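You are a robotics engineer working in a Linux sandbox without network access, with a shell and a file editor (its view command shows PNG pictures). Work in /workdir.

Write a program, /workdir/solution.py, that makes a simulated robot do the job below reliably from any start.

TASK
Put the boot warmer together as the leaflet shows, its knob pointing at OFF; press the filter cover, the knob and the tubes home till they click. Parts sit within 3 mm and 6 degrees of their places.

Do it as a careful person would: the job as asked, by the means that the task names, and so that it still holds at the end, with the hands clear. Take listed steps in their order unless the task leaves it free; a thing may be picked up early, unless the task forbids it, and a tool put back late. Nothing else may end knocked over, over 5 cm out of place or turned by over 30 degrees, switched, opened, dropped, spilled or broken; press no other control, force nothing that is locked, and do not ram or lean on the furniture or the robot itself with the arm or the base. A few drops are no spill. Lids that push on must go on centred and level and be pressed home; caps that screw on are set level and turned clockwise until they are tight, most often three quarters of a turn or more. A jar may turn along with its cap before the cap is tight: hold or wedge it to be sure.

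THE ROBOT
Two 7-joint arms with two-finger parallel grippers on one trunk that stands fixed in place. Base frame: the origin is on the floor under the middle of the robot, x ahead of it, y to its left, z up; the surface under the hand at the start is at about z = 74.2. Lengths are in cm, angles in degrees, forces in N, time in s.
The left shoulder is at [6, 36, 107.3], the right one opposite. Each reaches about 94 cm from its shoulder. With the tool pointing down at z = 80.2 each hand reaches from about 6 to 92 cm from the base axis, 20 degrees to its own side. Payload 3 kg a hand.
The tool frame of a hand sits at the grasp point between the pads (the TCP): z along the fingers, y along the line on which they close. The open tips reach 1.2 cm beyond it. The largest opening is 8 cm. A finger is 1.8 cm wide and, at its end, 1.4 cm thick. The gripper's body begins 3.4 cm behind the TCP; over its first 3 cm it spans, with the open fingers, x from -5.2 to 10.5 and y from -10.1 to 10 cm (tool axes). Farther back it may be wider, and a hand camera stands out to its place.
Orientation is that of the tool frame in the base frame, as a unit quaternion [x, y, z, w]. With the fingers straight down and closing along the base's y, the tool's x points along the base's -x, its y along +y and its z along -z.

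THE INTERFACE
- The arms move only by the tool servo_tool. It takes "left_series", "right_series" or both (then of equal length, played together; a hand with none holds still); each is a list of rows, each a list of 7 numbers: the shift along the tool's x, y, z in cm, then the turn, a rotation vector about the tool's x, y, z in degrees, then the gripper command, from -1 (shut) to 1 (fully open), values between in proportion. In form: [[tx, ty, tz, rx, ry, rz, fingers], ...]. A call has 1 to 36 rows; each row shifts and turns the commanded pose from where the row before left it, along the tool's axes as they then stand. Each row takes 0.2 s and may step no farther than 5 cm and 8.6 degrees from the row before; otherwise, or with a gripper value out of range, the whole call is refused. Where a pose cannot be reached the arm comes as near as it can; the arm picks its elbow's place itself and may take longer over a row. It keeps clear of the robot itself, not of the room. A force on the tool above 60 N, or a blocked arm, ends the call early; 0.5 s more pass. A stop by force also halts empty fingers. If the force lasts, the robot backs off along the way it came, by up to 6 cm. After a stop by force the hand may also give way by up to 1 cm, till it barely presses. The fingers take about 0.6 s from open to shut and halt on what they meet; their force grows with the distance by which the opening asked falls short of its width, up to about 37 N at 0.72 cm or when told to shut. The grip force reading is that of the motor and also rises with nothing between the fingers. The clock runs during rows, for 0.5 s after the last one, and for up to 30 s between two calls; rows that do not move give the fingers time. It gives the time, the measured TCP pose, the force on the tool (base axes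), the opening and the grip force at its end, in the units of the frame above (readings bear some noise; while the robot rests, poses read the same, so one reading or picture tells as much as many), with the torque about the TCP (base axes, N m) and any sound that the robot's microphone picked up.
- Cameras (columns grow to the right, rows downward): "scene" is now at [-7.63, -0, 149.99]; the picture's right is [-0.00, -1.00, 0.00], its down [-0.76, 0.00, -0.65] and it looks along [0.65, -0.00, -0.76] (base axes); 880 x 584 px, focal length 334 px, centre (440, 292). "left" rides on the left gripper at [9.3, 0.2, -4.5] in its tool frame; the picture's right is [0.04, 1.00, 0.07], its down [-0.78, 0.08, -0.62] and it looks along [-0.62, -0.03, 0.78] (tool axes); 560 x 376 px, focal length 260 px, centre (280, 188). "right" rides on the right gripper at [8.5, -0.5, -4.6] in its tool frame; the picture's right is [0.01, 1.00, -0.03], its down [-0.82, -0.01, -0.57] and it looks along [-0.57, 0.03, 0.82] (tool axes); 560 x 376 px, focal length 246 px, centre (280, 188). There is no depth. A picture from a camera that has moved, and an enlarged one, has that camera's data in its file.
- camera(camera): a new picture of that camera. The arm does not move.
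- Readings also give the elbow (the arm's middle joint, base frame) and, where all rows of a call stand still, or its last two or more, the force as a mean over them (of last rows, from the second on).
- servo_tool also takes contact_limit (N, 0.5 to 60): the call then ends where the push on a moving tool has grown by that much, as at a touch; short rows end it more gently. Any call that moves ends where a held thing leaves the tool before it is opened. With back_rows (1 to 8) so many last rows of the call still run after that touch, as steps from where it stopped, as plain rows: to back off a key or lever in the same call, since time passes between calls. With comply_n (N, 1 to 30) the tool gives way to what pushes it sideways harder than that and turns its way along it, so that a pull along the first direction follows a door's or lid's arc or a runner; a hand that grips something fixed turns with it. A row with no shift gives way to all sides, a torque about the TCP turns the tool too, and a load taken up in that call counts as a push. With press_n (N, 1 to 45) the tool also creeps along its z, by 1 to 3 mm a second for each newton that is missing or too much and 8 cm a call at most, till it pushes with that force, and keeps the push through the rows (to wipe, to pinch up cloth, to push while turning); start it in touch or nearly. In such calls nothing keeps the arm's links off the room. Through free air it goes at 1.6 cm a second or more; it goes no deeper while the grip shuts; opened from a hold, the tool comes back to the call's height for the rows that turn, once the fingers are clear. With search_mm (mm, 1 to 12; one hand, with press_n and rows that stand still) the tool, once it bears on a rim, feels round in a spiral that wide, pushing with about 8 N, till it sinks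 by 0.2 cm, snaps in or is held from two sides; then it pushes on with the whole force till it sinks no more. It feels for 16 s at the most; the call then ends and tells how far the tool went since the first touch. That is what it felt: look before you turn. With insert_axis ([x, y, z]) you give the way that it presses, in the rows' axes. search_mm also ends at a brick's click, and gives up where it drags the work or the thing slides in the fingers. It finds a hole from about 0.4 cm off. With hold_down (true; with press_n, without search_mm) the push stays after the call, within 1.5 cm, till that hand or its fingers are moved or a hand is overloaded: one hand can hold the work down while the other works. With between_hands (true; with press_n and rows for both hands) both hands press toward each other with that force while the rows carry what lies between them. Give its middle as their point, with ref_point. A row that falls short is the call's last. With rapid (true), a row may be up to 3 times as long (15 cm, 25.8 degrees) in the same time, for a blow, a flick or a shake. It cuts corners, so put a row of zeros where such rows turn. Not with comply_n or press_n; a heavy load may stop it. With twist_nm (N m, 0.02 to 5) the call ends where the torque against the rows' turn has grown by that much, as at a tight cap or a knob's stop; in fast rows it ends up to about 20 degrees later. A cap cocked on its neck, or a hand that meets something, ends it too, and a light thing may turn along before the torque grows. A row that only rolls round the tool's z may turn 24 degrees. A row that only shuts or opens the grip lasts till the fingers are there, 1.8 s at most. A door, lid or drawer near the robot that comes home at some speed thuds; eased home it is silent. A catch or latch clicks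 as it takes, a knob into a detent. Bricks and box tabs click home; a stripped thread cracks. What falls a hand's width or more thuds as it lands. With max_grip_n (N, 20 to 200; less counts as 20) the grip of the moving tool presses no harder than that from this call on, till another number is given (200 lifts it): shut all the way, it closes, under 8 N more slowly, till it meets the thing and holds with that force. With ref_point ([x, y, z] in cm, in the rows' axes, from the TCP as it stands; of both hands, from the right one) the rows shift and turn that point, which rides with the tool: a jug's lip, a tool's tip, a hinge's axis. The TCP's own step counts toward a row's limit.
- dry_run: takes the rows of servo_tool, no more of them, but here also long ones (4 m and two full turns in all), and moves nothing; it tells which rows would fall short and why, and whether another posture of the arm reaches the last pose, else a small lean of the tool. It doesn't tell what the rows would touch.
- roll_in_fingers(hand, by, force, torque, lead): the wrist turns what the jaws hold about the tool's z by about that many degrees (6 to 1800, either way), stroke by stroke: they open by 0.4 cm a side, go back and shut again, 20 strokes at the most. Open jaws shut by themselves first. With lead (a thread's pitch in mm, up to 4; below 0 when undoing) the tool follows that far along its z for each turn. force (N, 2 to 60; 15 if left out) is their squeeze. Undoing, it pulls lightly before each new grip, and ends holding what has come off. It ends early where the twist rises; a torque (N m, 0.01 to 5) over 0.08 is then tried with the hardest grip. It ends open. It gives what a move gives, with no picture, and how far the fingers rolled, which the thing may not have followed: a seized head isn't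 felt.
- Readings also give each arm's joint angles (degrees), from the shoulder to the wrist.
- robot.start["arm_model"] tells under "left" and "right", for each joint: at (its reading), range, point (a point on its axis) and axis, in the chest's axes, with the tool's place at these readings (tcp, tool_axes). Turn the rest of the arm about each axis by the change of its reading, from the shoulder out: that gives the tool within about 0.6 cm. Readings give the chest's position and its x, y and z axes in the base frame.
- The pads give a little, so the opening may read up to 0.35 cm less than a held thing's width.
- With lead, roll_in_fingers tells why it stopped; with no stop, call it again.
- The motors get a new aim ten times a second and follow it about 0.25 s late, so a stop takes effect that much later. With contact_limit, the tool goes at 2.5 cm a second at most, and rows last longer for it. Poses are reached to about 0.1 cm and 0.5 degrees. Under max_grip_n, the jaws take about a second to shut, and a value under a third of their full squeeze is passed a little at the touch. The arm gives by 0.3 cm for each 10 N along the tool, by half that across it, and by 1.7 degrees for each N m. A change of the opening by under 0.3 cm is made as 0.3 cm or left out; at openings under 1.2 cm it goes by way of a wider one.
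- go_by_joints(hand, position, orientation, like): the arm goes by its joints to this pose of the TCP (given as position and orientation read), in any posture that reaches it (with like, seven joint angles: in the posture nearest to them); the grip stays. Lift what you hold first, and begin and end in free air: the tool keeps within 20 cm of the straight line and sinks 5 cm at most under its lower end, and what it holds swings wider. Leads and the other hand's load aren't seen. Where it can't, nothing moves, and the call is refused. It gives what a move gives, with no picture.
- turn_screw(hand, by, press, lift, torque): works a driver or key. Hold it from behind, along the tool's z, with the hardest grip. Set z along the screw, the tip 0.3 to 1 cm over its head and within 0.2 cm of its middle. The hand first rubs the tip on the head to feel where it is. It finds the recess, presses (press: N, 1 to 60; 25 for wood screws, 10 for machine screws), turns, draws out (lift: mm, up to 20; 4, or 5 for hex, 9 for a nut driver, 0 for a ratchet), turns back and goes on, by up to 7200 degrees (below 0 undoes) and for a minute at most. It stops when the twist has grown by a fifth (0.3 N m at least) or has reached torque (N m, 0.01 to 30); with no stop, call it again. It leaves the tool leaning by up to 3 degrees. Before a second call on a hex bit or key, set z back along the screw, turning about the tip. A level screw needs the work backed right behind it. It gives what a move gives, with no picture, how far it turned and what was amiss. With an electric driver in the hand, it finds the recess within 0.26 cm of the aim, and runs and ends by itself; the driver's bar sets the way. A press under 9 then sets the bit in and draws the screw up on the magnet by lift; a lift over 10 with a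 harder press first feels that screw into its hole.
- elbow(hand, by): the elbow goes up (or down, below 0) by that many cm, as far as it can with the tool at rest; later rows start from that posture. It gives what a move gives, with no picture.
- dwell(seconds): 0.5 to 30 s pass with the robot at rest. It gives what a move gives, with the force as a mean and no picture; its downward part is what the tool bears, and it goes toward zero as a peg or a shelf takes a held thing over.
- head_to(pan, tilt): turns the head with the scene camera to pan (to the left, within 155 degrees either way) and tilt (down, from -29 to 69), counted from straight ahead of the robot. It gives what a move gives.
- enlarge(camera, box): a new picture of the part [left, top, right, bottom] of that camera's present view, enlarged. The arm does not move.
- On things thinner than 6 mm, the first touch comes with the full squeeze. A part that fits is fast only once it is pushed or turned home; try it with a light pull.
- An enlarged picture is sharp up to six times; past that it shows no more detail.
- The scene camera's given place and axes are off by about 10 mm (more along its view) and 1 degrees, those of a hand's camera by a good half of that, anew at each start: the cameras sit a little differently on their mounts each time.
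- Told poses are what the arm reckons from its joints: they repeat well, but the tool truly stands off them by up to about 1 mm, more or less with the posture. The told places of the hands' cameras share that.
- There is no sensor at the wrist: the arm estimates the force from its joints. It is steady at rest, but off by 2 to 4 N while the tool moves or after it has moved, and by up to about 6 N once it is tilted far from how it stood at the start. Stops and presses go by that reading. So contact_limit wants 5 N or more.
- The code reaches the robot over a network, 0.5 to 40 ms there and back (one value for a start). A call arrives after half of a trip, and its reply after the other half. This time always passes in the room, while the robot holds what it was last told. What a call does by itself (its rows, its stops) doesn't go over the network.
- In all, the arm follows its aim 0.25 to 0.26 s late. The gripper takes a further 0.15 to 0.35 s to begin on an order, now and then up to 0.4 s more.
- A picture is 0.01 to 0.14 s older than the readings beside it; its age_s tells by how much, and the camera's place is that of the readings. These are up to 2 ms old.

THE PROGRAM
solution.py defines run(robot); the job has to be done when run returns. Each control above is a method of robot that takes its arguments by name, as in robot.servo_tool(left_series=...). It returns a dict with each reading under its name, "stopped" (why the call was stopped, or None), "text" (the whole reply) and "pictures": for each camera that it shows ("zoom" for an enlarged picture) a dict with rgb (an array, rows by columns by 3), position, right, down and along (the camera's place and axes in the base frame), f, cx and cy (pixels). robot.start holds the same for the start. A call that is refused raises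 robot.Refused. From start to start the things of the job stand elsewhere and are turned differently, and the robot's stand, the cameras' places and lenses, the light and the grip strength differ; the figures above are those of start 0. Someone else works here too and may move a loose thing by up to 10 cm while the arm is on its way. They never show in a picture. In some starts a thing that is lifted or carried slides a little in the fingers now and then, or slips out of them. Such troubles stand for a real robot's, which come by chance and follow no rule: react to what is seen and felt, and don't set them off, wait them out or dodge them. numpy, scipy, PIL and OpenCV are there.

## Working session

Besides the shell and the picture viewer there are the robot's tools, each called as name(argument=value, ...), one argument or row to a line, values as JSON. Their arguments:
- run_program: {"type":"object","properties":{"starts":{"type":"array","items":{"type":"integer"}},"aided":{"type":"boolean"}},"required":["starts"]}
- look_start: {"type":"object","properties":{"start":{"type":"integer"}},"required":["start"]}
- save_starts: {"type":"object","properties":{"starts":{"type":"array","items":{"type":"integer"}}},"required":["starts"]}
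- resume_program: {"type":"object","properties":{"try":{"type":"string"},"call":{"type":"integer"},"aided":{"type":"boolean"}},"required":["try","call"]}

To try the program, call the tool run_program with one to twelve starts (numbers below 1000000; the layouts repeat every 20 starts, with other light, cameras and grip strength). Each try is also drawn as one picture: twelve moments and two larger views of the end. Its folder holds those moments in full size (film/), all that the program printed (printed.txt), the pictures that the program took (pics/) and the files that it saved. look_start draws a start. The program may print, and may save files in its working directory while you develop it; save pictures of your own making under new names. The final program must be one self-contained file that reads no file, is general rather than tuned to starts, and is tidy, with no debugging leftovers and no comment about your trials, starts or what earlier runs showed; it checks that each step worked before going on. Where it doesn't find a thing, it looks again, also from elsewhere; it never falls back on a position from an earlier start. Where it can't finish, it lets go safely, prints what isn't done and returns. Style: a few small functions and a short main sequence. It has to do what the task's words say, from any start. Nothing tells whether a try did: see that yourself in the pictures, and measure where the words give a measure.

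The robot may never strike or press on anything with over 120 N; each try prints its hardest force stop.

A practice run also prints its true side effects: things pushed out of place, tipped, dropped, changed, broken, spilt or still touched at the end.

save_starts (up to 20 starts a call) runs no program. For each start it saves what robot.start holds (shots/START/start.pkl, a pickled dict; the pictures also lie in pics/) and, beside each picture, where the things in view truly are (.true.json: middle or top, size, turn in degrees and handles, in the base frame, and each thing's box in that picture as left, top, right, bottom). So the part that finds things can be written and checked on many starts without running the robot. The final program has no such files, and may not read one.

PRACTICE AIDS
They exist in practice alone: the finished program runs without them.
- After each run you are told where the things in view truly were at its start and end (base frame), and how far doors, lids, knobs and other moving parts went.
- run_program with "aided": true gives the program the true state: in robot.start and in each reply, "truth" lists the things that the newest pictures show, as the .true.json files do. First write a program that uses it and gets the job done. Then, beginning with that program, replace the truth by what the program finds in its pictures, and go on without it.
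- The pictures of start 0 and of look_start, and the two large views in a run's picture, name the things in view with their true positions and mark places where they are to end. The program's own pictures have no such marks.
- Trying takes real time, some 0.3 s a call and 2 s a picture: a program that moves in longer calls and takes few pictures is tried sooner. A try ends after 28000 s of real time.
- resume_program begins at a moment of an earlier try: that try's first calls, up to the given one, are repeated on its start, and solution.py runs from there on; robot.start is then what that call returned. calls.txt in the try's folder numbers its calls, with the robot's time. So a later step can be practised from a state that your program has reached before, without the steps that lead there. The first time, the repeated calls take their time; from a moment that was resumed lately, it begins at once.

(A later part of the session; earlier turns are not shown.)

```bash
cd /workdir && ls -la . src dev && cat src/a_geom.py src/b_shapes.py src/c_kit.py
```

```text
.:
total 52
drwxr-xr-x  8 agent agent  4096 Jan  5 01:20 .
drwxr-xr-x 22 root  root   4096 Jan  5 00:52 ..
drwxr-xr-x  2 agent agent  4096 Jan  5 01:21 dev
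drwxr-xr-x  2 agent agent  4096 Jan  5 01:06 pics
drwxr-xr-x 28 agent agent  4096 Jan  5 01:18 runs
drwxr-xr-x 22 agent agent  4096 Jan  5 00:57 shots
-rw-r--r--  1 agent agent 11445 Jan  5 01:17 solution.py
drwxr-xr-x  2 agent agent  4096 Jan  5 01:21 src
drwxr-xr-x  3 agent agent  4096 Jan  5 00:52 start0
-rw-r--r--  1 agent agent  1123 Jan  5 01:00 survey.py

dev:
total 72
drwxr-xr-x 2 agent agent 4096 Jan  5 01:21 .
drwxr-xr-x 8 agent agent 4096 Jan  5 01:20 ..
-rw-r--r-- 1 agent agent  440 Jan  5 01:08 cal3.pkl
-rw-r--r-- 1 agent agent 1253 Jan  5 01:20 data.py
-rw-r--r-- 1 agent agent 1227 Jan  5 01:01 e1.py
-rw-r--r-- 1 agent agent 1078 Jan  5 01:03 e2.py
-rw-r--r-- 1 agent agent 1976 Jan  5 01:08 e3.py
-rw-r--r-- 1 agent agent 2653 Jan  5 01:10 e4.py
-rw-r--r-- 1 agent agent 1962 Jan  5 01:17 e5.py
-rw-r--r-- 1 agent agent 3471 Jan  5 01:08 geo.py
-rw-r--r-- 1 agent agent 2274 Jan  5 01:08 geo2.py
-rw-r--r-- 1 agent agent 4254 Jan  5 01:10 lib0.py
-rw-r--r-- 1 agent agent 1420 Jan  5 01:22 o1.txt
-rw-r--r-- 1 agent agent 1432 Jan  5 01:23 o2.txt
-rw-r--r-- 1 agent agent 3362 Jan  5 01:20 scenecal.pkl
-rw-r--r-- 1 agent agent 1053 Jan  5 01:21 t.py
-rw-r--r-- 1 agent agent 1920 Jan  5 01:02 viz.py

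src:
total 44
drwxr-xr-x 2 agent agent 4096 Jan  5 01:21 .
drwxr-xr-x 8 agent agent 4096 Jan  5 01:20 ..
-rw-r--r-- 1 agent agent 2069 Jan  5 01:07 a_geom.py
-rw-r--r-- 1 agent agent 4475 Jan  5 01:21 b_shapes.py
-rw-r--r-- 1 agent agent 3542 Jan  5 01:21 c_kit.py
-rw-r--r-- 1 agent agent 6358 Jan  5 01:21 d_view.py
-rw-r--r-- 1 agent agent 5124 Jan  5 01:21 e_find.py
-rw-r--r-- 1 agent agent 3159 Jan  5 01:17 f_kin.py
"""Assemble the boot warmer: felt, cover, knob (at OFF), tubes, drip cups, nozzles.

Things are found by matching the edges and colours of simple shape models to the pictures. The
cameras are calibrated on the base, moves are checked against a model of the arms and of what stands
on the table, and every part is measured in the hand before it goes in and in its seat afterwards.
Lengths are in cm, angles in degrees, poses are 4 x 4 matrices in the robot's base frame.
"""
import copy
import itertools
from functools import cached_property

import cv2
import numpy as np
from scipy.spatial.transform import Rotation

HANDS = ("left", "right")
UP = np.array([0.0, 0.0, 1.0])


# ---------------------------------------------------------------- poses

def shift(x=0.0, y=0.0, z=0.0):
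    pose = np.eye(4)
    pose[:3, 3] = x, y, z
    return pose


def turn(x=0.0, y=0.0, z=0.0):
    """The turn by this rotation vector."""
    pose = np.eye(4)
    pose[:3, :3] = cv2.Rodrigues(np.radians([x, y, z]))[0]
    return pose


def inverse(pose):
    return np.linalg.inv(pose)


def apply(pose, points):
    return np.asarray(points) @ pose[:3, :3].T + pose[:3, 3]


def place_of(pose):
    return pose[:3, 3]


def yaw_of(pose):
    return np.degrees(np.arctan2(pose[1, 0], pose[0, 0]))


def tilt_of(pose):
    return np.degrees(np.arccos(np.clip(pose[2, 2], -1, 1)))


def turn_between(a, b):
    """The rotation vector, in a's axes, that takes a to b."""
    return Rotation.from_matrix(a[:3, :3].T @ b[:3, :3]).as_rotvec(degrees=True)


def norm(vectors):
    return np.linalg.norm(vectors, axis=-1)


def unit(vectors):
    return vectors / np.maximum(norm(vectors), 1e-9)[..., None]


def distance(a, b):
    return norm(place_of(a) - place_of(b))


def wrap(angle, period=360):
    return (angle + period / 2) % period - period / 2


def nudged(pose, change):
    """The pose shifted by change[:3] and turned about its own origin by change[3:6], in base axes."""
    moved = turn(*change[3:6]) @ pose
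    moved[:3, 3] = place_of(pose) + change[:3]
    return moved


# ---------------------------------------------------------------- shapes

def subdivided(points, scale=1.0, step=0.5):
    """The polyline with extra points, so that no piece is longer than step."""
    points = np.array(points, float)
    pieces = [np.linspace(a, b, int(norm((b - a) * scale) / step) + 1, endpoint=False)
              for a, b in zip(points, points[1:])]
    return np.vstack(pieces + [points[-1]])


class Solid:
    """A profile of (offset, height) points swept round an axis, or round a rectangle of half sizes `half`."""

    CELL = 0.025

    def __init__(self, profile, half=(0, 0), at=(0, 0)):
        self.profile, self.half, self.at = np.array(profile, float), np.array(half, float), np.array(at, float)
        cells = self.cells(self.profile[:, 0], self.profile[:, 1])
        section = np.zeros(cells.max(axis=0)[::-1] + 3, np.uint8)
        self.section = cv2.erode(cv2.fillPoly(section, [cells], 1), np.ones((5, 5))) > 0

    def cells(self, offset, height):
        return np.stack([(offset + self.half.min()) / self.CELL, height / self.CELL + 2], -1).astype(np.int32)

    def contains(self, points):
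        x, y = np.abs(points[..., 0] - self.at[0]), np.abs(points[..., 1] - self.at[1])
        offset = np.maximum(x - self.half[0], y - self.half[1]) if self.half.any() else np.hypot(x, y)
        cells = np.clip(self.cells(offset, points[..., 2]), 0, np.array(self.section.shape[::-1]) - 1)
        return self.section[cells[..., 1], cells[..., 0]]

    def edges(self):
        """For each edge of the mesh: its middle, its run and the normals of the faces beside it."""
        if self.half.any():
            corners = [(1, -1), (1, 1), (-1, 1), (-1, -1), (1, -1)]
            ring = subdivided(corners, self.half, 0.35)[:-1]
        else:
            angles = np.radians(np.arange(0, 360, 7.5))
            ring = np.c_[np.cos(angles), np.sin(angles)]
        profile = subdivided(self.profile)
        flat = self.at + ring[:, None] * (self.half + profile[:, :1])
        here = np.dstack([flat, np.broadcast_to(profile[:, 1], flat.shape[:2])])
        beside = np.roll(here, -1, axis=0)
        normals = unit(np.cross(beside[:, 1:] - here[:, :-1], here[:, 1:] - beside[:, :-1]))
        level = [(here + beside)[:, 1:-1] / 2, (beside - here)[:, 1:-1], normals[:, :-1], normals[:, 1:]]
        rising = [(here[:, 1:] + here[:, :-1]) / 2, np.diff(here, axis=1), normals, np.roll(normals, 1, axis=0)]
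        return np.concatenate([np.stack(group, 2).reshape(-1, 4, 3) for group in (level, rising)])


def block(half, height):
    return Solid([(-min(half), 0), (0, 0), (0, height), (-min(half), height)], half)


def stripe(half, at, height):
    return Solid([(0, height - 0.01), (0, height), (-min(half), height)], half, at)


class Shape:
    """A thing made of solids. Its origin is its middle, and `scale` turns the solids' lengths into cm."""

    def __init__(self, solids, scale):
        self.bodies = [solid for solid in solids if solid.section.any()]
        self.round = not solids[0].half.any()
        edges = np.concatenate([solid.edges() for solid in solids])
        self.size = np.ptp(edges[:, 0], axis=0) * scale
        self.scale, self.middle = scale, UP * self.size / 2
        edges[:, :2] *= scale
        edges[:, 0] -= self.middle
        bend = np.sum(edges[:, 2] * edges[:, 3], axis=1)
        real = (bend < 0.9999) & (norm(edges[:, 1]) > 0.02)
        self.edges, self.sharp = edges[real], bend[real] < 0.75
        cloud = np.random.default_rng(0).uniform(-0.5, 0.5, (1000, 3)) * self.size
        self.inner_points = cloud[self.contains(cloud)][:40]

    def contains(self, points):
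        return np.any([solid.contains((points + self.middle) / self.scale) for solid in self.bodies], axis=0)

    def hides(self, points, eye, depth):
        """Which points have the shape between them and the eye, within `depth` of them."""
        steps = np.geomspace(0.6, depth, 36) - 0.5
        return self.contains(points[:, None] + unit(eye - points)[:, None] * steps[:, None]).any(axis=1)

    def outline(self, eye):
        """Middles and runs of the creases and silhouette edges that show from the eye."""
        front = np.einsum("nkd,nd->nk", self.edges[:, 2:], eye - self.edges[:, 0]) > 0
        edges = self.edges[np.where(self.sharp, front.any(axis=1), front[:, 0] != front[:, 1])]
        edges = edges[~self.hides(edges[:, 0], eye, norm(self.size))]
        return edges[:, 0], edges[:, 1]


# ---------------------------------------------------------------- the kit

DECK, SOCKET_TOP, TUBE_LENGTH = 4.5, 6.4, 13.0
FRAME, SPINDLE, SOCKETS = (-3.93, -3.29), (4.33, -3.44), [(-5.38, 3.14), (5.38, 3.14)]
USUAL_SCALE, ROUGH_TABLE_HEIGHT = 1.15, 74.2


def arc(centre, radii, start, stop, points=5):
    angles = np.radians(np.linspace(start, stop, points))
    return list(np.add(centre, np.c_[np.cos(angles), np.sin(angles)] * radii))


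def rings(*corners):
    """A closed profile through these corners."""
    start = np.mean([corners[0], corners[-1]], axis=0)
    return [start, *corners, start]


SOLIDS = {
    "base": [
        Solid([(-6.5, 0), *arc((-0.74, 0.74), 0.74, -90, 0), *arc((-0.74, DECK - 0.74), 0.74, 0, 90), (-6.5, DECK)],
              half=(9.5, 6.5)),
        *[Solid(rings((2.08, DECK), (2.08, 6.32), (2, SOCKET_TOP), (1.72, SOCKET_TOP), (1.58, 6.26), (1.58, DECK)),
                at=socket) for socket in SOCKETS],
        Solid(rings((0, DECK), (0, 5.18), (-0.21, 5.18), (-0.21, DECK)), half=(2.66, 1.87), at=FRAME),
        *[stripe((0.155, 1.25), np.add(FRAME, (0.482 * k, 0)), DECK + 0.02) for k in range(-4, 5)],
        Solid([(0.25, DECK), (0.25, 5.3), (0, 5.37)], at=SPINDLE)],
    "felt": [block((2.32, 1.53), 1.5)],
    "cover": [Solid([(-2.23, 1.63), (-0.31, 1.63), (-0.31, 0), (0, 0), (0, 1.95), (-2.23, 1.95)], half=(3.03, 2.23)),
              *[stripe((0.168, 1.31), (0.69 * k, 0), 1.95) for k in range(-3, 4)]],
    "knob": [Solid([(0, 0), (1.24, 0), (1.24, 1.3), (1.13, 1.5), (0, 1.5)]), stripe((0.565, 0.14), (-0.565, 0), 1.53)],
    "tube": [Solid(rings((1.55, 0), (1.55, TUBE_LENGTH), (1.3, TUBE_LENGTH), (1.3, 0)))],
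    "cup": [Solid(rings((2.51, 0), (2.51, 1.42), (2.27, 1.42), (2.27, 0.47), (1.61, 0.47), (1.61, 0)))],
    "nozzle": [Solid([(0, 0), (1.15, 0), (1.25, 1.3), (1.55, 1.3), (1.78, 1.45), (1.9, 1.75), (1.9, 4.5), (1.55, 5.5),
                      (1.15, 5.85), (0.7, 6.1), (0, 6.2)])],
}

# Ranges of lightness and of warmth (red over blue), as logarithms of their ratio to the table's.
COLOURS = {
    "base": ((-1.5, -0.1), (-0.9, -0.2)), "felt": ((-0.45, 1.0), (-0.12, 0.15)), "cover": ((-1.3, 0.5), (0.4, 3.0)),
    "knob": ((-0.45, 1.0), (-0.15, 0.2)), "tube": ((-0.7, 0.6), (-0.3, 0.07)), "cup": ((-1.3, 0.5), (0.4, 3.0)),
    "nozzle": ((-2.2, -0.4), (-0.25, 0.1)),
}

# The faces that a part can rest on, the usual one first: its turn, and the angle after which it looks the same.
RESTS = {
    "base": [(turn(), 360)],
    "felt": [(turn(), 180), (turn(x=90), 180), (turn(y=90), 180)],
    "cover": [(turn(), 180), (turn(x=180), 180), (turn(x=90), 360), (turn(y=90), 360)],
    "knob": [(turn(), 0), (turn(x=180), 0), (turn(x=90), 360)],
    "tube": [(turn(x=90), 180), (turn(), 0)],
    "cup": [(turn(), 0), (turn(x=180), 0), (turn(x=90), 360)],
    "nozzle": [(turn(), 0), (turn(x=90), 360)],
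}


class Kind(Shape):
    """One sort of part of the kit."""

    def __init__(self, name, scale):
        super().__init__(SOLIDS[name], scale)
        self.name = name

    def half_extent(self, direction):
        """How far the part reaches from its middle in this direction of its own axes."""
        x, y, z = np.abs(direction) * self.size / 2
        return (np.hypot(x, y) if self.round else x + y) + z

    def resting(self, attitude, spot):
        """The pose in which the part, turned like this, rests on this point of the table."""
        pose = attitude.copy()
        pose[:3, 3] = spot + UP * self.half_extent(attitude[2, :3])
        return pose
```

```bash
cd /workdir && cat src/d_view.py src/e_find.py src/f_kin.py
```

```text
# ---------------------------------------------------------------- pictures

def camera_pose(picture):
    pose = shift(*picture["position"])
    pose[:3, :3] = Rotation.from_matrix(np.c_[picture["right"], picture["down"], picture["along"]]).as_matrix()
    return pose


class View:
    """A picture with its camera, whose told pose is put right by `correction`."""

    def __init__(self, picture, correction=np.eye(4), table_tone=None):
        self.pose = camera_pose(picture) @ correction
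        self.focal = picture["f"]
        self.centre = np.array([picture["cx"], picture["cy"]]) - 0.5
        self.size = np.array(picture["rgb"].shape[1::-1])
        self.tones = np.log(cv2.GaussianBlur(picture["rgb"].astype(np.float32), (0, 0), 0.9) + 15)
        self.table_tone = table_tone
        self.open = np.pad(np.ones(self.size[::-1] - 6, np.float32), 3)

    def at(self, pose):
        view = copy.copy(self)
        view.pose = pose
        return view

    def depth(self, points):
        return np.maximum((points - place_of(self.pose)) @ self.pose[:3, 2], 0.1)

    def project(self, points):
        across = (points - place_of(self.pose)) @ self.pose[:3, :2]
        return self.centre + self.focal * across / self.depth(points)[..., None]

    def shows(self, points):
        return self.sample(self.project(points), self.open) > 0.5

    def sample(self, pixels, layer=None):
        """The values of a layer, by default the logarithmic colours, at these pixels."""
        layer = self.tones if layer is None else layer
        if not pixels.size:
            return np.zeros(pixels.shape[:-1] + layer.shape[2:])
        grid = pixels.reshape(len(pixels), -1, 2).astype(np.float32)
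        values = cv2.remap(layer, grid, None, cv2.INTER_LINEAR, borderMode=cv2.BORDER_REPLICATE)
        return values.reshape(pixels.shape[:-1] + layer.shape[2:])

    def block_out(self, corners):
        """Ignore the part of the picture that a convex body with these corners covers."""
        hull = cv2.convexHull(np.clip(self.project(corners), -1e5, 1e5).astype(np.int32))
        cv2.fillConvexPoly(self.open, hull, 0)

    @cached_property
    def lightness(self):
        return (self.tones - self.table_tone).mean(axis=2).astype(np.float32)

    @cached_property
    def warmth(self):
        return ((self.tones - self.table_tone) @ [1, 0, -1]).astype(np.float32)

    def coloured(self, lightness, warmth):
        """The layer that is 1 where lightness and warmth lie in these ranges."""
        return (cv2.inRange(self.lightness, *lightness) & cv2.inRange(self.warmth, *warmth) > 0).astype(np.float32)

    def grain(self, blur):
        """The layer of edge directions, as doubled angles: of length 1 on a clear edge, 0 where there is none."""
        smooth = cv2.GaussianBlur(self.tones, (0, 0), blur / 2)
        dx, dy = (cv2.Sobel(smooth, -1, *order, scale=blur / 8) for order in ((1, 0), (0, 1)))
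        xx, yy, xy = (cv2.GaussianBlur((a * b).sum(axis=2), (0, 0), blur) for a, b in ((dx, dx), (dy, dy), (dx, dy)))
        return np.dstack([xx - yy, 2 * xy]) * (self.open / (xx + yy + 0.05 ** 2))[..., None]


def sized(pose, scale):
    return pose @ np.diag([scale, scale, scale, 1.0])


def visible_edges(shape, pose, view):
    """The shape's edge points that the view shows, with their normals and lengths in the picture."""
    points, runs = shape.outline(apply(inverse(pose), place_of(view.pose)))
    along = view.project(apply(pose, points + runs / 2)) - view.project(apply(pose, points - runs / 2))
    keep = view.shows(apply(pose, points))
    return points[keep], unit(along[keep, ::-1] * [1, -1]), norm(along[keep])


def match_edges(shape, pose, view, reach):
    """Pair the shape's edge points with the picture's edges within `reach` cm of them."""
    points, normals, lengths = visible_edges(shape, pose, view)
    if not len(points):
        return points, normals, normals, lengths
    pixels = view.project(apply(pose, points))
    per_cm = view.focal / view.depth(apply(pose, points))
    steps = np.linspace(-1, 1, 25)
    spans = np.maximum(reach * per_cm, 2.5)[:, None] * normals
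    sideways = normals[:, ::-1] * [1, -1] * np.clip(lengths / 3, 1, 3)[:, None]
    grid = (pixels[:, None, None] + steps[:, None, None] * spans[:, None, None]
            + np.array([[-1], [0], [1]]) * sideways[:, None, None])
    gap = (normals * np.maximum(norm(spans) / 12, 1)[:, None])[:, None, None]
    contrast = norm((view.sample(grid + gap) - view.sample(grid - gap)).mean(axis=2))
    before, middle, after = contrast[:, :-2], contrast[:, 1:-1], contrast[:, 2:]
    merit = ((middle >= before) & (middle > after)) * middle / (middle + 0.15) * np.exp(-1.5 * steps[1:-1] ** 2)
    best = np.arange(len(points)), merit.argmax(axis=1)
    vertex = (before - after)[best] / np.minimum(2 * (before + after - 2 * middle)[best], -1e-6)
    found = pixels + (steps[1:-1][best[1]] + np.clip(vertex, -1, 1) / 12)[:, None] * spans
    trust = (merit[best] > 0) * np.clip((middle[best] - 0.02) / 0.1, 0, 1) * lengths / per_cm
    return points, found, normals / per_cm[:, None], trust


def fit_edges(model, spread, reaches):
    """The parameters, expected within `spread` of zero, for which the (shape, pose, view) triples
    that model(parameters) lists lie best on the pictures' edges."""
    spread = np.array(spread, float)
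    x = np.zeros(len(spread))
    free = np.flatnonzero(spread)
    for reach in reaches:
        matches = [match_edges(*triple, reach) for triple in model(x)]
        trust = np.concatenate([match[3] for match in matches])

        def misses(x):
            return np.concatenate([np.sum((view.project(apply(pose, points)) - found) * normals, axis=1)
                                   for (_, pose, view), (points, found, normals, _) in zip(model(x), matches)])

        miss = misses(x)
        slopes = np.stack([(misses(x + 1e-3 * change) - miss) / 1e-3 for change in np.diag(spread)[free]], 1)
        step = np.zeros(len(free))
        for _ in range(5):
            weights = trust / (1 + ((miss + slopes @ step) / (0.3 * reach)) ** 2) / (0.3 * reach) ** 2
            step = -np.linalg.solve(slopes.T * weights @ slopes + np.eye(len(free)),
                                    slopes.T @ (weights * miss) + x[free] / spread[free])
        x[free] += step * spread[free]
    return x


# ---------------------------------------------------------------- finding things

ON_TABLE = (1, 1, 0, 0, 0, 10)


def square(centre, radius, step):
    """A level grid of points about the centre."""
    count = max(1, round(2 * radius / step))
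    line = (np.arange(count) - (count - 1) / 2) * step
    return centre + np.array([(x, y, 0) for x in line for y in line])


def refined(kind, pose, view, spread=ON_TABLE, reaches=(0.7, 0.5, 0.3, 0.2, 0.1)):
    """The pose near this one in which the part's edges lie best on the picture's."""
    return nudged(pose, fit_edges(lambda x: [(kind, nudged(pose, x), view)], spread, reaches))


def aimed(knob, pose, view):
    """The knob's pose turned so that its pointer lies on the red mark, and whether there is such a mark."""
    angles = np.radians(np.arange(0, 360, 2))
    rays = -np.c_[np.cos(angles), np.sin(angles), 0 * angles][:, None] * np.linspace(0.4, 1, 6)[:, None] * knob.scale
    red = view.sample(view.project(apply(pose, rays + knob.middle)), view.warmth).mean(axis=1)
    red -= np.median(red)
    mark = np.maximum(red - red.max() / 2, 0) @ np.exp(1j * angles)
    return pose @ turn(z=np.angle(mark, deg=True)), red.max() > 0.2


def support(kind, pose, view):
    """From 0 to 1: how well edges and colours bear out that the part is there."""
    points, normals, lengths = visible_edges(kind, pose, view)
    inner = apply(pose, kind.inner_points)
    inner = inner[view.shows(inner)]
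    if len(inner) < 8 or len(points) < 8:
        return 0.0
    pixels = view.project(apply(pose, points))
    gap = max(1.2, 0.05 * view.focal / view.depth(place_of(pose)))
    across, along = normals * gap, normals[:, ::-1] * [gap, -gap]
    steps = [norm(sum(view.sample(pixels + k * across + j * along + way) - view.sample(pixels + k * across + j * along - way)
                      for j in (-1, 0, 1))) / 3 for k, way in ((-1, across), (0, across), (1, across), (0, along))]
    step = np.max(steps[:3], axis=0)
    edges = np.average(np.clip((step - 2 * steps[3]) / (step + 0.04), 0, 1), weights=lengths)
    colour = view.sample(view.project(inner), view.coloured(*COLOURS[kind.name])).mean()
    return edges * min(1, colour / 0.7)


def settled(kind, pose, view, **options):
    """The support for the part near this pose, and its refined pose."""
    pose = refined(kind, pose, view, **options)
    if kind.name != "knob":
        return support(kind, pose, view), pose
    pose, marked = aimed(kind, pose, view)
    return support(kind, pose, view) * (1.2 if marked else 0.8), pose


def guesses(kind, view, centre, radius):
    """Rough scores and poses of the part on the table within a square about the centre."""
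    depth = norm(centre - place_of(view.pose))
    grain = view.grain(max(1.2, 0.17 * view.focal / depth))
    colour = view.coloured(*COLOURS[kind.name]) * view.open
    width = int(kind.size[1] * 1.4 * view.focal / depth) + 1
    promise = np.minimum(cv2.blur(colour, (width, width)) / 0.12, cv2.blur(norm(grain), (width, width)) / 0.06)
    tile = 2 * radius / np.ceil(2 * radius / (0.22 * depth))
    for middle, (rest, period) in itertools.product(square(centre, radius, tile), RESTS[kind.name]):
        offsets = square(np.zeros(3), tile / 2, 0.45)
        spots = view.project(place_of(kind.resting(rest, middle)) + offsets)
        offsets = offsets[(view.sample(spots, promise) > 1) & np.all((spots > 0) & (spots < view.size), axis=1)]
        for yaw in np.arange(0, max(period, 1), 90 / kind.size.max()) if len(offsets) else []:
            pose = kind.resting(turn(z=yaw) @ rest, middle)
            score = shifted_scores(kind, pose, offsets, view, grain, colour)
            for best in np.argsort(-score)[:12]:
                yield score[best], shift(*offsets[best]) @ pose


def shifted_scores(kind, pose, offsets, view, grain, colour):
    points, runs = kind.outline(apply(inverse(pose), place_of(view.pose)))
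    along = view.project(apply(pose, points + runs / 2)) - view.project(apply(pose, points - runs / 2))
    lengths = np.cumsum(norm(along))
    chosen = np.searchsorted(lengths, np.linspace(0, lengths[-1], 56, endpoint=False))
    x, y = unit(along[chosen]).T
    met = view.sample(view.project(apply(pose, points[chosen]) + offsets[:, None]), grain)
    inner = view.sample(view.project(apply(pose, kind.inner_points[:12]) + offsets[:, None]), colour)
    return np.einsum("nkd,kd->n", met, np.c_[y * y - x * x, -2 * x * y]) / 56 * np.minimum(inner.mean(axis=1) / 0.7, 1)


def search(kind, view, centre, radius, tries=6):
    """Supports and poses of the likeliest places of the part about this point of the table, best first."""
    chosen = []
    for _, pose in sorted(guesses(kind, view, centre, radius), key=lambda guess: -guess[0]):
        near = [other for other in chosen if distance(pose, other) < kind.size.max() / 2]
        if len(near) < 2 and all(pose[2, :3] @ other[2, :3] < 0.9 for other in near):
            chosen.append(pose)
            if len(chosen) == tries:
                break
    return sorted((settled(kind, pose, view) for pose in chosen), key=lambda found: -found[0])


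# ---------------------------------------------------------------- arm model

class Kinematics:
    """Forward and inverse kinematics of one arm, for many postures at once."""

    def __init__(self, model, chest):
        self.zero = np.array(model["at"])
        self.low, self.high = np.transpose(model["range"]) + [[8, 8, 8, 27, 8, 8, 10], [-8, -8, -8, -8, -8, -8, -10]]
        self.points = apply(chest, model["point"])
        self.axes = unit(np.array(model["axis"])) @ chest[:3, :3].T
        self.tool = shift(*model["tcp"])
        self.tool[:3, :3] = Rotation.from_matrix(np.transpose(model["tool_axes"])).as_matrix()
        self.tool = chest @ self.tool
        self.shoulder = self.points[0]

    def forward(self, joints):
        """The tool's pose, and a point on each joint's axis and its direction."""
        angles = np.radians(joints - self.zero)[..., None, None]
        link = np.broadcast_to(np.eye(4), joints.shape[:-1] + (4, 4))
        points, axes = [], []
        for k, (point, axis) in enumerate(zip(self.points, self.axes)):
            points.append(link[..., :3, :3] @ point + link[..., :3, 3])
            axes.append(link[..., :3, :3] @ axis)
            twist = np.zeros((4, 4))
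            twist[:3, :3], twist[:3, 3] = np.cross(np.eye(3), axis), np.cross(point, axis)
            angle = angles[..., k, :, :]
            link = link @ (np.eye(4) + np.sin(angle) * twist + (1 - np.cos(angle)) * (twist @ twist))
        return link @ self.tool, np.stack(points, -2), np.stack(axes, -2)

    def bearing(self, points):
        offset = points - self.shoulder
        return np.degrees(np.arctan2(offset[..., 1], offset[..., 0]))

    def solve(self, goals, near=None):
        """Joint angles for these tool poses, elbow up or near the given ones, and which of them reach."""
        goals = np.array(goals)
        joints = np.zeros((len(goals), 7)) + ([0, 15, 0, 100, 0, 65, 0] if near is None else near)
        if near is None:
            joints[:, 0] = self.bearing(goals[:, :3, 3]) * self.axes[0, 2]
        middle = (self.low[6] + self.high[6]) / 2
        freedom = np.array([0.5, 1, 0.3, 1, 1, 1, 2])
        for round_ in range(28):
            tool, points, axes = self.forward(joints)
            twist = Rotation.from_matrix(goals[:, :3, :3] @ tool[:, :3, :3].transpose(0, 2, 1)).as_rotvec()
            error = np.c_[(goals - tool)[:, :3, 3] / 30, twist]
            if norm(error).max() < 2e-4:
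                break
            slopes = np.dstack([np.cross(axes, tool[:, None, :3, 3] - points) / 30, axes]) * freedom[:, None]
            effort = np.linalg.solve(slopes.transpose(0, 2, 1) @ slopes + 2e-3 * np.eye(6), error[..., None])
            step = np.degrees(slopes @ effort)[..., 0]
            joints += freedom * step / np.maximum(np.abs(step).max(axis=1, keepdims=True) / 20, 1)
            if near is None and round_ < 12:
                joints[:, 6] = middle + wrap(joints[:, 6] - middle)
                joints[:, :6] = np.clip(joints, self.low, self.high)[:, :6]
            else:
                joints = np.clip(joints, self.low, self.high)
        return joints, norm(error) < 3e-3
```

```bash
cd /workdir; cat dev/lib0.py dev/data.py dev/t.py dev/viz.py
```

```text
import numpy as np, pickle, time
from scipy.spatial.transform import Rotation as Rot
def rot(axis, deg):
    a = np.eye(3)['xyz'.index(axis)] if isinstance(axis, str) else np.asarray(axis, float)
    return Rot.from_rotvec(a / np.linalg.norm(a) * np.radians(deg)).as_matrix()
def unit(v):
    v = np.asarray(v, float); return v / np.linalg.norm(v)
DOWN = np.diag([-1.0, 1, -1])
def down(yaw, pitch=0): return rot('z', yaw) @ DOWN @ rot('y', pitch)
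class Bot:
    def __init__(s, robot):
        s.r = robot; s.s = dict(robot.start); s.g = {'left': 1.0, 'right': 1.0}; s.n = 0; s.log = []; s.truth = robot.start.get('truth')
    def take(s, rep):
        s.n += 1
        s.s.update({k: v for k, v in rep.items()})
        if rep.get('truth'): s.truth = rep['truth']
        return rep
    def pose(s, h):
        return np.array(s.s[h + '_position']), Rot.from_quat(s.s[h + '_orientation']).as_matrix()
    def rows(s, h, p, R, step=3, turn=7):
        p0, R0 = s.pose(h)
        p = p0 if p is None else np.asarray(p, float); R = R0 if R is None else R
        w = Rot.from_matrix(R0.T @ R).as_rotvec()
        n = int(max(1, np.ceil(np.linalg.norm(p - p0) / step), np.ceil(np.degrees(np.linalg.norm(w)) / turn)))
        return [[*((R0 @ Rot.from_rotvec(w * i / n).as_matrix()).T @ (p - p0) / n), *np.degrees(w / n), s.g[h]] for i in range(n)]
    def servo(s, h, rows, **kw):
        rows = [[float(x) for x in r] for r in rows]
        for i in range(0, len(rows), 36):
            rep = s.take(s.r.servo_tool(**{h + '_series': rows[i:i + 36]}, **kw))
            extra = [l for l in rep['text'].split('\n') if not l.startswith(('left_', 'right_', 'chest', 'head', 'time')) and 'joints allow' not in l]
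            print(s.n, h, rep['time_s'], rep[h + '_position'], rep[h + '_ft_force'], 'w', rep[h + '_grip_width'], rep[h + '_gripper_force'], [e[:200] for e in extra])
            if rep['stopped']: break
        return rep
    def move(s, h, p=None, R=None, step=3, turn=7, **kw):
        return s.servo(h, s.rows(h, p, R, step, turn), **kw)
    def grip(s, h, width, **kw):
        s.g[h] = width / 4 - 1
        return s.servo(h, [[0] * 6 + [s.g[h]]] * 2, **kw)
    def still(s, h, n, **kw):
        return s.servo(h, [[0] * 6 + [s.g[h]]] * n, **kw)
    def keep(s, name, pic):
        s.log.append(dict(name=name, pic=pic, left=s.pose('left'), right=s.pose('right'), truth=s.truth, state={k: v for k, v in s.s.items() if k not in ('pictures',)}))
        pickle.dump(s.log, open('log.pkl', 'wb'))
    def shot(s, cam, name=''):
        pic = s.take(s.r.camera(camera=cam))['pictures'][cam]; s.keep(name, pic); return pic
    def zoom(s, cam, pic, point, radius, name=''):
        d = np.asarray(point) - pic['position']; z = d @ pic['along']
        u = pic['cx'] + pic['f'] * (d @ pic['right']) / z; v = pic['cy'] + pic['f'] * (d @ pic['down']) / z
        H, W = pic['rgb'].shape[:2]
        r = min(pic['f'] * radius / z, H / 2); rw = r * W / H
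        u = np.clip(u, rw, W - rw); v = np.clip(v, r, H - r)
        z = s.take(s.r.enlarge(camera=cam, box=[int(u - rw), int(v - r), int(u + rw), int(v + r)]))['pictures']['zoom']
        s.keep(name, z); return z
    def find(s, name, truth=None):
        return [t for t in (truth or s.truth) if t['name'].endswith(name)]
    def view(s, h, target, R, dist, radius, name='', full=False):
        pic = s.r.start['pictures'][h]
        p0 = np.array(s.r.start[h + '_position']); R0 = Rot.from_quat(s.r.start[h + '_orientation']).as_matrix()
        c = R0.T @ (pic['position'] - p0); a = R0.T @ pic['along']
        s.move(h, np.asarray(target) - R @ (c + a * dist), R)
        return s.look(h, target, radius, name)
    def look(s, h, target, radius, name=''):
        pic = s.r.start['pictures'][h]
        p0 = np.array(s.r.start[h + '_position']); R0 = Rot.from_quat(s.r.start[h + '_orientation']).as_matrix()
        p, R = s.pose(h); D = R @ R0.T
        now = dict(pic, position=p + D @ (pic['position'] - p0), **{k: D @ pic[k] for k in ('right', 'down', 'along')})
        return s.zoom(h, now, target, radius, name)

    def tell(s, *names):
        for t in s.truth:
            if t['name'].endswith(names): print('   ', t['name'], t['centre'], t['yaw'], t['tilt'], t['foot_top_z'])
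import pickle,glob,sys,time,os
sys.path.insert(0,'/workdir/dev')
from viz import sheet
exec(''.join(open(f).read() for f in sorted(glob.glob('/workdir/src/*.py'))))
NAMES={'boot warmer base':'base','felt filter':'felt','filter cover':'cover','timer knob':'knob','air tube':'tube','drip cup':'cup','nozzle':'nozzle'}
def load(s):
    L=pickle.load(open(glob.glob(f'/workdir/runs/00[89]_start{s}/log.pkl')[0],'rb'))
    T={}
    for e in L:
        for t in e['truth']: T[(t['name'],tuple(t.get('centre',())))]=t
    T=list(T.values()); b=[t for t in T if t['name']=='boot warmer base'][0]
    scale=(b['size'][0]+b['size'][1])/32; z=b['foot_top_z'][0]; P=[]
    for t in T:
        if t['name'] in NAMES:
            Q=shift(*t['centre'][:2],z)@turn(z=t['yaw'])
            if t['tilt']==90: Q=shift(*t['centre'][:2],z+1.55*scale)@turn(z=t['yaw'])@turn(90)@shift(z=-6.5*scale)
            P.append((NAMES[t['name']],Q))
    return L,P,scale,z,T
def draw(pic,items,gain=1.3,r=10):
    im=np.clip(pic['rgb']*gain,0,255).astype(np.uint8)
    for shape,pose,view in items:
        p=visible_edges(shape,pose,view)[0]
        for u in view.project(apply(pose,p)): cv2.circle(im,tuple(int(round(a*16)) for a in u),r,(255,255,0),-1,cv2.LINE_AA,4)
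    return im
from data import *
np.set_printoptions(precision=2,suppress=True,linewidth=200)
cal=pickle.load(open('scenecal.pkl','rb'))
for s in map(int,sys.argv[1:]):
    L,P,scale,z,T=load(s); B=[p for n,p in P if n=='base'][0]
    e=[e for e in L if e['name']=='wide'][0]; v=View(e['pic'],cal[s])
    v.table_tone=np.median(v.sample(v.project(square(place_of(B),22,1))),0)
    line=[]; t0=time.time()
    for n in ['felt','cover','knob','tube','cup','nozzle']:
        k=Kind(n,scale); tr=[p@shift(*k.middle) for m,p in P if m==n]
        R=search(k,v,place_of(B),42,tries=10)
        good=lambda p,t: distance(p,t)<1 and abs(abs(p[2,2]) - abs(t[2,2]))<.1 and (n=='tube' or p[2,2]>0)
        line.append(f"{n} "+'/'.join(f"{max([a for a,p in R if good(p,t)],default=0):.2f}" for t in tr)+f" r{max([a for a,p in R if not any(good(p,t) for t in tr) and any(distance(p,t)<3 for t in tr)],default=0):.2f} f{max([a for a,p in R if not any(distance(p,t)<3 for t in tr)],default=0):.2f}")
    print(s,' | '.join(line).replace('0.','.'),round(time.time()-t0),flush=True)
import numpy as np, pickle, cv2
from PIL import Image
def proj(pic, P):
    d = np.asarray(P) - pic['position']; z = d @ pic['along']
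    return np.stack([pic['cx'] + pic['f'] * (d @ pic['right']) / z, pic['cy'] + pic['f'] * (d @ pic['down']) / z], -1) - 0.5
def rect(pic, o, ex, ey, xr, yr, k=25, grid=1, gain=1.0):
    X, Y = np.meshgrid(np.arange(xr[0], xr[1], 1 / k), np.arange(yr[0], yr[1], 1 / k))
    uv = proj(pic, o + X[..., None] * ex + Y[..., None] * ey).astype(np.float32)
    im = cv2.remap(pic['rgb'], uv[..., 0], uv[..., 1], cv2.INTER_CUBIC)
    im = np.clip(im * gain, 0, 255).astype(np.uint8)
    if grid:
        ov = im.copy()
        for x in np.arange(np.ceil(xr[0]/grid)*grid, xr[1], grid):
            c = int(round((x - xr[0]) * k)); cv2.line(ov, (c, 0), (c, im.shape[0]), (255, 0, 0) if x == 0 else (0, 255, 255), 1)
        for y in np.arange(np.ceil(yr[0]/grid)*grid, yr[1], grid):
            c = int(round((y - yr[0]) * k)); cv2.line(ov, (0, c), (im.shape[1], c), (255, 0, 0) if y == 0 else (0, 255, 255), 1)
        im = cv2.addWeighted(im, .75, ov, .25, 0)
        for x in np.arange(np.ceil(xr[0]/grid)*grid, xr[1], grid): cv2.putText(im, f'{x:g}', (int((x - xr[0]) * k), 10), 0, .35, (255, 255, 0))
        for y in np.arange(np.ceil(yr[0]/grid)*grid, yr[1], grid): cv2.putText(im, f'{y:g}', (0, int((y - yr[0]) * k)), 0, .35, (255, 255, 0))
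    return im
def sheet(ims, cols, path, scale=1):
    H = max(i.shape[0] for i in ims); W = max(i.shape[1] for i in ims)
    rows = -(-len(ims) // cols); out = np.zeros((rows * H, cols * W, 3), np.uint8)
    for k, i in enumerate(ims):
        if i.ndim == 2: i = np.dstack([i]*3)
        out[k // cols * H:k // cols * H + i.shape[0], k % cols * W:k % cols * W + i.shape[1]] = i
    if scale != 1: out = cv2.resize(out, None, fx=scale, fy=scale, interpolation=cv2.INTER_AREA if scale<1 else cv2.INTER_CUBIC)
    Image.fromarray(out).save(path)
```

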